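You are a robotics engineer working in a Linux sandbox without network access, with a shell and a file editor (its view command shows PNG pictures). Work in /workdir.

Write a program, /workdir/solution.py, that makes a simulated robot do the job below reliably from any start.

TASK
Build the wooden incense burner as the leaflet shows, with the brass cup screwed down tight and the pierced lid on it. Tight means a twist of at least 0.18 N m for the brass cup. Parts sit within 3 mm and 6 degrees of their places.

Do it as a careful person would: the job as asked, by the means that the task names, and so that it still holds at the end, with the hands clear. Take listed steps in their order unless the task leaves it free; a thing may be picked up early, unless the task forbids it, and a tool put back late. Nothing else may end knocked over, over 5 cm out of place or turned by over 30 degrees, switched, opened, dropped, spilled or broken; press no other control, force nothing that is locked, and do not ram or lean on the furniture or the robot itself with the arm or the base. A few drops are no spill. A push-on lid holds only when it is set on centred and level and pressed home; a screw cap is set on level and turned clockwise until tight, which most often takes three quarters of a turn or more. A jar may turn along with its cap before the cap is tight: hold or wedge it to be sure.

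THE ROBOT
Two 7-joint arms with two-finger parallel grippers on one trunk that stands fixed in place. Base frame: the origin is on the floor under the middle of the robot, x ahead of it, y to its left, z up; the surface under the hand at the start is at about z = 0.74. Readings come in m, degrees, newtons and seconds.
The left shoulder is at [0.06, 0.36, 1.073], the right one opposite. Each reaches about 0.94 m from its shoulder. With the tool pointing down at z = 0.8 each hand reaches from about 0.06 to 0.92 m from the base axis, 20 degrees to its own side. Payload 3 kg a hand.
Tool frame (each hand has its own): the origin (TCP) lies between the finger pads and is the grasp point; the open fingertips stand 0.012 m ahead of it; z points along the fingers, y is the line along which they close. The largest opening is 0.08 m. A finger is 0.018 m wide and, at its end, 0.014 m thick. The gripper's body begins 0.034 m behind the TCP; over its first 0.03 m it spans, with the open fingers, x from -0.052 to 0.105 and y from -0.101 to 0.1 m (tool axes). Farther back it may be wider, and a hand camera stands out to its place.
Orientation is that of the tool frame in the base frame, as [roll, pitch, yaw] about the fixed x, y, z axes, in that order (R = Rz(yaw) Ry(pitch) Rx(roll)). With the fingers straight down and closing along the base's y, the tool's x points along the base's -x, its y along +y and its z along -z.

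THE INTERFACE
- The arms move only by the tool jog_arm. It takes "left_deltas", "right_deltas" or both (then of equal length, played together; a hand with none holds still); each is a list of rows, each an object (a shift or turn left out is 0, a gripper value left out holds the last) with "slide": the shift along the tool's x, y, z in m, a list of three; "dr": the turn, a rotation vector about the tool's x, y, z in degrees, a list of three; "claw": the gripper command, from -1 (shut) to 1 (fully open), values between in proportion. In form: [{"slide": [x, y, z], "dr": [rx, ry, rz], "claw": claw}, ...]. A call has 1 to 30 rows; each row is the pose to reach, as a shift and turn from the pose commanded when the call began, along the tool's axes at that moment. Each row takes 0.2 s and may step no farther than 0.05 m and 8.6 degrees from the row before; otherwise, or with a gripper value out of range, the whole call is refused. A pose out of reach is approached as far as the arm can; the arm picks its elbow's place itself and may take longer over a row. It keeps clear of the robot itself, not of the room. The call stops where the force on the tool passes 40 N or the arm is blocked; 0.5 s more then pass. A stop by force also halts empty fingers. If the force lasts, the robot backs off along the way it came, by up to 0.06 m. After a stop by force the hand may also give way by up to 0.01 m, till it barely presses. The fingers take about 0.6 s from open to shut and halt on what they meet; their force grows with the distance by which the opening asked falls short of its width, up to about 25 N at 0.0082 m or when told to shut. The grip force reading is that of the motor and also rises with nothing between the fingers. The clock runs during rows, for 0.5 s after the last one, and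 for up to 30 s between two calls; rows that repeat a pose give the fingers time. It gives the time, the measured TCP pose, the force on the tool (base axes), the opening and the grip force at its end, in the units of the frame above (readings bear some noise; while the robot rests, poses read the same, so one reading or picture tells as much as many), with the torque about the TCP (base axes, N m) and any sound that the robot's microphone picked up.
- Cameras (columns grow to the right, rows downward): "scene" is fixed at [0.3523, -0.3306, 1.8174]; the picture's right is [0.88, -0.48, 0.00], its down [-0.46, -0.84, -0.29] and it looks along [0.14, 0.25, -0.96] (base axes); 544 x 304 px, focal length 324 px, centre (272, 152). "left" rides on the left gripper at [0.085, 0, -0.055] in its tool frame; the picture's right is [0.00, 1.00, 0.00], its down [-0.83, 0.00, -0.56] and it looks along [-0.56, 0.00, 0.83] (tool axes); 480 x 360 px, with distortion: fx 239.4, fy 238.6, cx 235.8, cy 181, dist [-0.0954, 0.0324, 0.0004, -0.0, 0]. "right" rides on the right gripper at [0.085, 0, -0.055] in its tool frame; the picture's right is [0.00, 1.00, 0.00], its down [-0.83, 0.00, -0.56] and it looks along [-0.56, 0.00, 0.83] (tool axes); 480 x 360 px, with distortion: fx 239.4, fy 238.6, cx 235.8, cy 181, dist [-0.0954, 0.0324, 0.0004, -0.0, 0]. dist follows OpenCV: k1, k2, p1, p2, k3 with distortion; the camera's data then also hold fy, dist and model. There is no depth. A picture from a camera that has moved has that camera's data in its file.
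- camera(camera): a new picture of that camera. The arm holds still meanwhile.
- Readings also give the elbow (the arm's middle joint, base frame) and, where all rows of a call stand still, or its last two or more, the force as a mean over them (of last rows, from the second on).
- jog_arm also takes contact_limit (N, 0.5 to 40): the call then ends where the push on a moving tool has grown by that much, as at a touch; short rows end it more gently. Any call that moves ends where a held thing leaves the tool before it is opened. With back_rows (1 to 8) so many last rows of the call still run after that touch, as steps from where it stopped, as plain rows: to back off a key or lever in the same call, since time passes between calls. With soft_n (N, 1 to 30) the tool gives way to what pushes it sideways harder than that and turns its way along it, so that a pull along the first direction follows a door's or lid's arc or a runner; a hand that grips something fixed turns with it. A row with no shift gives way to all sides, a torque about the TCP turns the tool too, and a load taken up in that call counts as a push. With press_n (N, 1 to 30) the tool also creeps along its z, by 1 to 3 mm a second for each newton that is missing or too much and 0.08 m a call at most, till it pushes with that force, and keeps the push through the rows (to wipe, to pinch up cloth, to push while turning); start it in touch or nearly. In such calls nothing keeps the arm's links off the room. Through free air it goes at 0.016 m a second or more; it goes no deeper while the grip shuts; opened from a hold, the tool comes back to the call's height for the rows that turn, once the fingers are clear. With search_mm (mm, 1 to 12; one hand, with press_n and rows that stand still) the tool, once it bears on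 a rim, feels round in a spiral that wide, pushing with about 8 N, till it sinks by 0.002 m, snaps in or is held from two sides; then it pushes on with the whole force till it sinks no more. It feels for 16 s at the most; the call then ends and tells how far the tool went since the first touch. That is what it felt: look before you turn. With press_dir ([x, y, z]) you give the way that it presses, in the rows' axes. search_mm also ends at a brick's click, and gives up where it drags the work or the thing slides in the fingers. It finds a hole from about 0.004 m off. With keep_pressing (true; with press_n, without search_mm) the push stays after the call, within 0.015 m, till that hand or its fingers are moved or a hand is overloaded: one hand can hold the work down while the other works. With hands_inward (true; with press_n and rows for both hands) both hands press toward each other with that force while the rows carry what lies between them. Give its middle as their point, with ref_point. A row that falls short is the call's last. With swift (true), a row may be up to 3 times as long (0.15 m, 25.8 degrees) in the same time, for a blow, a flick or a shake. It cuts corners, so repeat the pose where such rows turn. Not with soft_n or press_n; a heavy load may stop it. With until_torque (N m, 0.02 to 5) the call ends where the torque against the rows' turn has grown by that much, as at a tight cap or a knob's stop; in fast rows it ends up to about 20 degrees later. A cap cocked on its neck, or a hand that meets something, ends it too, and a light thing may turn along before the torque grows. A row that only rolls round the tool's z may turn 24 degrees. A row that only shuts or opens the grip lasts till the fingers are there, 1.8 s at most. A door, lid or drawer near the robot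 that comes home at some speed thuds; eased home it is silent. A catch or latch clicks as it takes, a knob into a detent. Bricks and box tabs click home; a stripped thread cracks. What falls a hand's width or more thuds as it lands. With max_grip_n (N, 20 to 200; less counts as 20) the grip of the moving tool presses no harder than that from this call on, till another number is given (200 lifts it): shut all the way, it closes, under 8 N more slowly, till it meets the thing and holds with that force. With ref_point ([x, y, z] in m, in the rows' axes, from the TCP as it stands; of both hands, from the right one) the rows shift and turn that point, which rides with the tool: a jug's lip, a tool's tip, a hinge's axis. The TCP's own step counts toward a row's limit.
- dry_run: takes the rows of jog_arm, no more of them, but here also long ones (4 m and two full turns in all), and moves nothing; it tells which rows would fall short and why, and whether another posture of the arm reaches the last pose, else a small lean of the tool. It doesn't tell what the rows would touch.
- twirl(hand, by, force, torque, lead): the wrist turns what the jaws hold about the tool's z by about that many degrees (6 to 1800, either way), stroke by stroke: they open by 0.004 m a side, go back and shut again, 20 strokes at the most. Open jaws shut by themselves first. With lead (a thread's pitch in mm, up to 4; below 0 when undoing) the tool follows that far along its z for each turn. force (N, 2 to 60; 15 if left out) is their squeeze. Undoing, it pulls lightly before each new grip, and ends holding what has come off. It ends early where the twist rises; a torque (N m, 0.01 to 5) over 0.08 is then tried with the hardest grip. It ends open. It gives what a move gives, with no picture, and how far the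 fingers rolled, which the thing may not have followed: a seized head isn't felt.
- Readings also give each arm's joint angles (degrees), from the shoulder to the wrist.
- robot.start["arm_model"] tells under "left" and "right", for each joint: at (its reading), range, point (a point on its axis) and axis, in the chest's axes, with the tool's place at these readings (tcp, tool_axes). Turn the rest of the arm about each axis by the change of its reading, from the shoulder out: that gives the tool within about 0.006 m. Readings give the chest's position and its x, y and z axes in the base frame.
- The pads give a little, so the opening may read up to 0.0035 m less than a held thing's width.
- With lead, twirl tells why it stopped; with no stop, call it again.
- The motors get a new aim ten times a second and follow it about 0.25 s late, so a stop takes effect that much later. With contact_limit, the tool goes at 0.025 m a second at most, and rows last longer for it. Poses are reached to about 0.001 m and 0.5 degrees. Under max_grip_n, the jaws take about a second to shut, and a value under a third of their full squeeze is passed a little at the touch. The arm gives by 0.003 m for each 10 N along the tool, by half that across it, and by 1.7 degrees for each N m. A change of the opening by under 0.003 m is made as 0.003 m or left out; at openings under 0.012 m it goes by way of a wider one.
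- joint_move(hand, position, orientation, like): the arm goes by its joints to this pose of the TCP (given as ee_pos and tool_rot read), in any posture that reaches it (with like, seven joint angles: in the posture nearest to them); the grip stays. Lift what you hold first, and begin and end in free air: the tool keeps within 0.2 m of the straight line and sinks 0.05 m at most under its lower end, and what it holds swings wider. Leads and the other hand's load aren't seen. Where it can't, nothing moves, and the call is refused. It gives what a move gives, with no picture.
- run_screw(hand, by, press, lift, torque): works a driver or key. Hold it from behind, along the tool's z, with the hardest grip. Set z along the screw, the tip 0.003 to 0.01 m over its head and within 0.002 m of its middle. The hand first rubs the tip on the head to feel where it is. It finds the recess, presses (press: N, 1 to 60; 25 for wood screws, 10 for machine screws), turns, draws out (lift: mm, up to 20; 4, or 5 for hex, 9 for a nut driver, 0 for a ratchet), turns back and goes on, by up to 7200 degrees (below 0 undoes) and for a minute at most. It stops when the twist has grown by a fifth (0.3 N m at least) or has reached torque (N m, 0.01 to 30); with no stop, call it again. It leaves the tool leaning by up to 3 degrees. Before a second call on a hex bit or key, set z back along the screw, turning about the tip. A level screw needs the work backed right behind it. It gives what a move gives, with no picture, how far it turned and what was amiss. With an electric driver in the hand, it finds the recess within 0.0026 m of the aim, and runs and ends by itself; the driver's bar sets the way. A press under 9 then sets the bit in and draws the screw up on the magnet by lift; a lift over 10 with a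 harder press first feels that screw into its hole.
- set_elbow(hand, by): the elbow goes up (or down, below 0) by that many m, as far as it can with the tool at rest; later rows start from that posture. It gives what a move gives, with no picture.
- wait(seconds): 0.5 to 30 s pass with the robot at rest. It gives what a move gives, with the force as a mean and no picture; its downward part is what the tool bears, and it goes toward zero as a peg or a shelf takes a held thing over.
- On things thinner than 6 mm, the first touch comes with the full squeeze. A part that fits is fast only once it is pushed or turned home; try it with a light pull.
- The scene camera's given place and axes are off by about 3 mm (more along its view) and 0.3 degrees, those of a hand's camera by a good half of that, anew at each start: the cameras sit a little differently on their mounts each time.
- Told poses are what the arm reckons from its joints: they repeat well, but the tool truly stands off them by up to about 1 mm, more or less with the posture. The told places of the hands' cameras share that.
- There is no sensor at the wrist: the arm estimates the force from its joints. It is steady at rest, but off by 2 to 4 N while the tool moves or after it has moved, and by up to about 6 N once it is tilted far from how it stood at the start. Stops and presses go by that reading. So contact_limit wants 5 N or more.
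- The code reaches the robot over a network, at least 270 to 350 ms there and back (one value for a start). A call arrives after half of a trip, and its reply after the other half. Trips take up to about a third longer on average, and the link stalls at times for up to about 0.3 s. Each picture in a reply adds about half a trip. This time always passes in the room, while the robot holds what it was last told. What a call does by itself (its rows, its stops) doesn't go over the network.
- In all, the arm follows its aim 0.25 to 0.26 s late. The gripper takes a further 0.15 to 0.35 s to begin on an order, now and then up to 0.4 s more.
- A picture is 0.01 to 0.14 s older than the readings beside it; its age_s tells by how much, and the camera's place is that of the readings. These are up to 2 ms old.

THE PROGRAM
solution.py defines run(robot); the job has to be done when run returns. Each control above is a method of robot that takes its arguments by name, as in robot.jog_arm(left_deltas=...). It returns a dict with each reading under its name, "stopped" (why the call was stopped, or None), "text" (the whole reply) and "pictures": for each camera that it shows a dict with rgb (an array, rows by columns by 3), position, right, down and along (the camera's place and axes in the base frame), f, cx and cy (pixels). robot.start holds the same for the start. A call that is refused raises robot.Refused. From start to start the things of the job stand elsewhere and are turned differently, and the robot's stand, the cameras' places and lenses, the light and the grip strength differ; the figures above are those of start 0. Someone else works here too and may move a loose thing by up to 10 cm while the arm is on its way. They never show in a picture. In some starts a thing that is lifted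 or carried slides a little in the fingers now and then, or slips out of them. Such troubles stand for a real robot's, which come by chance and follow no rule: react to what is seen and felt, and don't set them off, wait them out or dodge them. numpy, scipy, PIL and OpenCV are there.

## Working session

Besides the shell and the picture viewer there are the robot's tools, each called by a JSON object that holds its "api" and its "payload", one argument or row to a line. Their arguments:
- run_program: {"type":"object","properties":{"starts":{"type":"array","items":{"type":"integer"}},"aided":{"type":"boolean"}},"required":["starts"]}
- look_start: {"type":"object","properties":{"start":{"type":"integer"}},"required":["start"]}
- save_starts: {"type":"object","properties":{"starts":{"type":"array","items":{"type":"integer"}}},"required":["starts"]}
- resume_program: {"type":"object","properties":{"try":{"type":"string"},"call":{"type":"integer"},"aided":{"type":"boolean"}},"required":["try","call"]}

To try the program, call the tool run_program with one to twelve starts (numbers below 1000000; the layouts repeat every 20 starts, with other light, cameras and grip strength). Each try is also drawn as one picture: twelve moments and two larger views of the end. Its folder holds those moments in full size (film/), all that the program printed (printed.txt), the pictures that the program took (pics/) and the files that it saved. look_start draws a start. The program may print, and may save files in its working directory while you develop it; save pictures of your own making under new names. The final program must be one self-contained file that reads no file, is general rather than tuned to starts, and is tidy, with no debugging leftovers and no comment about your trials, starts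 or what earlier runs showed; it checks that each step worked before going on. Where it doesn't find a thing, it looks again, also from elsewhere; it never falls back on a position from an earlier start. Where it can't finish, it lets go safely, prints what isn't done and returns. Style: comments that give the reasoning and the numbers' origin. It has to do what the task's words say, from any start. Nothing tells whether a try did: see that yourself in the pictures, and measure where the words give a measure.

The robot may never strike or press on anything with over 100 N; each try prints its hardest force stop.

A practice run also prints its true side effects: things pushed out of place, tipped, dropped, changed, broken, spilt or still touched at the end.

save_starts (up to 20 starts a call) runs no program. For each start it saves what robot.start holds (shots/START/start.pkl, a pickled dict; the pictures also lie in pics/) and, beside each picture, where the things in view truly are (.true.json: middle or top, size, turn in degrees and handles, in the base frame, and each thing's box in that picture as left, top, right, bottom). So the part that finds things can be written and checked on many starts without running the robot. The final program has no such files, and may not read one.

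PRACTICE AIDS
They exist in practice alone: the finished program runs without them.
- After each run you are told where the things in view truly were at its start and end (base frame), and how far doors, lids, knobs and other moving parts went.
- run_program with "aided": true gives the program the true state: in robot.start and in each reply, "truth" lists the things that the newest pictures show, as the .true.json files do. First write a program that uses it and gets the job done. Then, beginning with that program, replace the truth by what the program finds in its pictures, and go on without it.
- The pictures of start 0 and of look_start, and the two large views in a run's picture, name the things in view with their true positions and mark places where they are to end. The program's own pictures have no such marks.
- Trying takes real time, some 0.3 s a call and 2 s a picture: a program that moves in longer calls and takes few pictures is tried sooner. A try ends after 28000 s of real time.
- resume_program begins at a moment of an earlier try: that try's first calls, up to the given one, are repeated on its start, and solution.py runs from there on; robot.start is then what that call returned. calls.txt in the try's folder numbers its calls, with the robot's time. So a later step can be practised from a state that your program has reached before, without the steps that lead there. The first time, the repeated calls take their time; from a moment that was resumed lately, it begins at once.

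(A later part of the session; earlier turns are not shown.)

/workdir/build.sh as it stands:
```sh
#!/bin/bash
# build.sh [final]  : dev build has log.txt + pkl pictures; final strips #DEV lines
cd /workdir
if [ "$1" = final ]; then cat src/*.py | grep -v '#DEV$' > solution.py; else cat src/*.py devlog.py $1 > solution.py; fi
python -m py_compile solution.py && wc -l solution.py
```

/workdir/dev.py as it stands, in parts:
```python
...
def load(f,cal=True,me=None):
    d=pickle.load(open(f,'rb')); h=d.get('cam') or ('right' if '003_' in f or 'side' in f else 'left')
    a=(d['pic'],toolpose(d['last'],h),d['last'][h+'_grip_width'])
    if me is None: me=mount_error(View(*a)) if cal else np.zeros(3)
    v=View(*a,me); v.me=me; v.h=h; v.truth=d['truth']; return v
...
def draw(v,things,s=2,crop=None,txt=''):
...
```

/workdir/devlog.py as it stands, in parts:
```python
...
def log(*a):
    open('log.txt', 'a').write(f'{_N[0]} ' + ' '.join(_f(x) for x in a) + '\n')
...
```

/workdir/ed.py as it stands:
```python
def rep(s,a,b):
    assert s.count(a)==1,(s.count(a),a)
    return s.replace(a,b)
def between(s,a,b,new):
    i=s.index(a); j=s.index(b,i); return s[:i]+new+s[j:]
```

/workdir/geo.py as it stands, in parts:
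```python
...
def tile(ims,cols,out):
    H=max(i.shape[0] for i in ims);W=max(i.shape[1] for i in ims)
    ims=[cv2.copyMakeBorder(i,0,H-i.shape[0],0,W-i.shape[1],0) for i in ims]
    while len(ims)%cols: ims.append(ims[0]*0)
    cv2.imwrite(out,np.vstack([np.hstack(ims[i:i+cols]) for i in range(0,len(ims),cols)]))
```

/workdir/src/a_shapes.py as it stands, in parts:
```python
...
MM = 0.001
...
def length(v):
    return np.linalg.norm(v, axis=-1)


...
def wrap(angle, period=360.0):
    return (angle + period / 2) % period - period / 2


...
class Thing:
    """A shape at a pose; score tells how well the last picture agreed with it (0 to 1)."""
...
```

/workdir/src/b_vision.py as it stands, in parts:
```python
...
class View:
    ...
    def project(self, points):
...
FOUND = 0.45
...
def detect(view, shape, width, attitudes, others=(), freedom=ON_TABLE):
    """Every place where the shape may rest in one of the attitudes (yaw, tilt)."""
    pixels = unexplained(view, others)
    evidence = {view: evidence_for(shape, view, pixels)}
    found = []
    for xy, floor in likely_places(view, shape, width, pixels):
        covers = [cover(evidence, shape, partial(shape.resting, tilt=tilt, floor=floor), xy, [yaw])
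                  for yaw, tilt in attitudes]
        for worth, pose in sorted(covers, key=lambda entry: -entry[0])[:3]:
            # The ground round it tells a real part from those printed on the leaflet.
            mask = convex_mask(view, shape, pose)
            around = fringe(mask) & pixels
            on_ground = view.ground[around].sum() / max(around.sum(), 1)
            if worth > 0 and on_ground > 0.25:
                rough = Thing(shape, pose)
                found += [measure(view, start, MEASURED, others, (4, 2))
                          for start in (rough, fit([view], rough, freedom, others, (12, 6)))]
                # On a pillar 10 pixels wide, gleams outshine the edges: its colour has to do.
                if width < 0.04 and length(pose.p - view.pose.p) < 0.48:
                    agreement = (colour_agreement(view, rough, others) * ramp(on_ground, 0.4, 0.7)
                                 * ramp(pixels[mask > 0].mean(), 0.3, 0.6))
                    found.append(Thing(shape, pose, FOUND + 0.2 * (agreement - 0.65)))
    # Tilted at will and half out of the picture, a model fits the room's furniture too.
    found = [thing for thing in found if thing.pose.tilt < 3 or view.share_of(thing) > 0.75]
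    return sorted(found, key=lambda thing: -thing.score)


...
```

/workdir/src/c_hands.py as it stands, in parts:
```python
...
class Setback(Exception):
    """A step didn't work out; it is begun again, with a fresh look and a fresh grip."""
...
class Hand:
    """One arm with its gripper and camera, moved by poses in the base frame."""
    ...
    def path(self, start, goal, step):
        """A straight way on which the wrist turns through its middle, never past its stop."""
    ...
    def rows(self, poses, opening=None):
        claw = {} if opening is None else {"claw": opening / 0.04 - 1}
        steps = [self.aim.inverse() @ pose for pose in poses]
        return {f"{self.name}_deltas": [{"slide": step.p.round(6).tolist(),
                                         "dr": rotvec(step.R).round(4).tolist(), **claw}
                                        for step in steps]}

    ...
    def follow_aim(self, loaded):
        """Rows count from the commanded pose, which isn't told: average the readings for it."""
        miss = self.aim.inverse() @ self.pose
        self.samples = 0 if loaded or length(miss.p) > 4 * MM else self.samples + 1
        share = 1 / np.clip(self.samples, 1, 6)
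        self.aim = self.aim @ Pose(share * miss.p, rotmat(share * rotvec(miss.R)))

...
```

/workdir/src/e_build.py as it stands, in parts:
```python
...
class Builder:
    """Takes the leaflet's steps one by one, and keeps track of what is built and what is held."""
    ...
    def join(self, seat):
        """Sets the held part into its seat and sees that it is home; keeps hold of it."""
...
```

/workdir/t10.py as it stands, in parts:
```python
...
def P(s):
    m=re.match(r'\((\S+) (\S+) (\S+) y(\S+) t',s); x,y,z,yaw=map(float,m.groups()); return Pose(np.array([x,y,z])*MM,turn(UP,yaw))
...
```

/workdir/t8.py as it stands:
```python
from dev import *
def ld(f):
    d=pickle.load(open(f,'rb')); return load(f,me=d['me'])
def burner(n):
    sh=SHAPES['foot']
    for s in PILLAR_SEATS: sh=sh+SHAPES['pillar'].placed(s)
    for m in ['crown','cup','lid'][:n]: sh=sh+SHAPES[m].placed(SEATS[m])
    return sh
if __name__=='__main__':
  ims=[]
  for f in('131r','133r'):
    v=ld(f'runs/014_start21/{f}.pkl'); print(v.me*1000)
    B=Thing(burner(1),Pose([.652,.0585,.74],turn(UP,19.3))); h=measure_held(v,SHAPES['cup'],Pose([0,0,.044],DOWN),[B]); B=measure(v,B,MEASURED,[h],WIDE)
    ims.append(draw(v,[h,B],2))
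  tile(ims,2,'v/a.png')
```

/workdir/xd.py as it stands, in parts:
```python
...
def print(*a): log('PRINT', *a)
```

View /workdir/v/a.png

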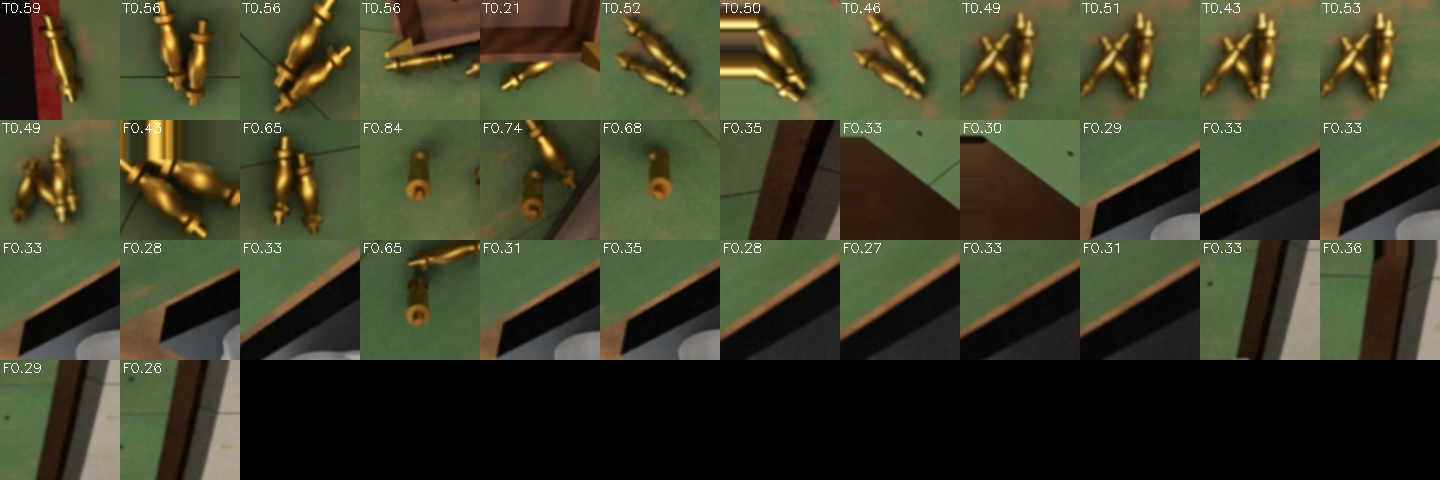

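```bash
cd /workdir && sed -i 's/ramp(on_ground, 0.4, 0.7)/ramp(on_ground, 0.3, 0.55)/; s/FOUND + 0.2 \* (agreement - 0.65)/FOUND + 0.14 * (agreement - 0.5)/' src/b_vision.py; export OMP_NUM_THREADS=1; (timeout 570 python t17.py runs/054_start21[0-4] > /tmp/a.txt &  timeout 570 python t17.py runs/054_start21[5-9] > /tmp/b.txt; wait); cat /tmp/a.txt /tmp/b.txt
```

```text
start210 21 3.0s ['5:cup off t165', '5:pillar[0.65 0.12] t90 s0.46 d0.64', '7:pillar[ 0.42 -0.34] t90 s0.45 d0.41', '9:no cup', '9:pillar[ 0.4  -0.35] t90 s0.46 d0.46', '113:pillar[ 0.51 -0.16] t90 s0.45 d0.21', '124:pillar[ 0.5  -0.19] t90 s0.49 d0.33', '127:pillar[ 0.5  -0.19] t90 s0.47 d0.35', '129:cup off t165', '129:pillar[ 0.5  -0.18] t90 s0.48 d0.37', '132:no cup', '132:pillar[ 0.5  -0.19] t90 s0.48 d0.32', '142:pillar[ 0.43 -0.31] t90 s0.46 d0.30', '332:pillar[ 0.87 -0.25] t90 s0.48 d0.34']
start211 22 2.4s ['3:no lid', '3:cup off t90', '95:pillar[0.66 0.33] t0 s0.78 d0.25', '100:pillar[0.66 0.33] t0 s0.56 d0.28', '102:pillar[0.66 0.33] t0 s0.76 d0.28', '104:pillar[0.66 0.33] t0 s0.76 d0.28', '139:pillar[0.66 0.08] t0 s0.47 d0.24', '159:pillar[0.64 0.02] t90 s0.49 d0.40', '169:pillar[0.64 0.06] t90 s0.47 d0.24']
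start212 18 2.8s ['122:pillar[0.54 0.05] t90 s0.46 d0.25', '128:pillar[0.54 0.05] t90 s0.46 d0.29', '132:pillar[0.54 0.04] t90 s0.47 d0.24']
start213 16 2.1s []
start214 22 2.9s ['7:pillar[0.62 0.25] t0 s0.46 d0.52']
start215 16 2.0s ['3:cup off t165', '322:burner off t0', '322:pillar[ 0.66 -0.07] t90 s0.52 d0.49', '332:pillar[0.78 0.47] t90 s0.45 d0.67']
start216 18 2.5s ['3:cup off t165', '331:pillar[0.52 0.05] t90 s0.46 d0.41', '341:pillar[0.5  0.06] t90 s0.46 d0.24']
start217 27 2.0s ['92:pillar[0.37 0.06] t90 s0.52 d0.30', '97:pillar[0.37 0.06] t90 s0.56 d0.31', '99:pillar[0.37 0.06] t90 s0.55 d0.30', '101:pillar off t90', '101:pillar[0.37 0.07] t90 s0.55 d0.30', '119:pillar[0.57 0.46] t90 s0.52 d0.27', '122:pillar[0.56 0.46] t90 s0.52 d0.30', '124:pillar[0.56 0.46] t90 s0.56 d0.30', '126:pillar[0.56 0.46] t90 s0.54 d0.31', '153:pillar[0.72 0.46] t0 s0.70 d0.25', '156:pillar[0.72 0.46] t0 s0.90 d0.28', '158:pillar[0.72 0.46] t0 s0.72 d0.28', '160:pillar[0.72 0.46] t0 s0.79 d0.28', '210:pillar[0.47 0.04] t90 s0.47 d0.35', '418:rack off t0']
start218 15 2.4s ['3:cup off t165', '117:pillar[0.43 0.08] t0 s0.46 d0.24', '140:pillar[0.41 0.06] t90 s0.45 d0.29']
start219 16 2.2s ['3:pillar[0.61 0.1 ] t90 s0.53 d0.61', '110:pillar[ 0.61 -0.27] t0 s0.48 d0.21', '330:pillar[ 0.63 -0.21] t90 s0.49 d0.30']
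```

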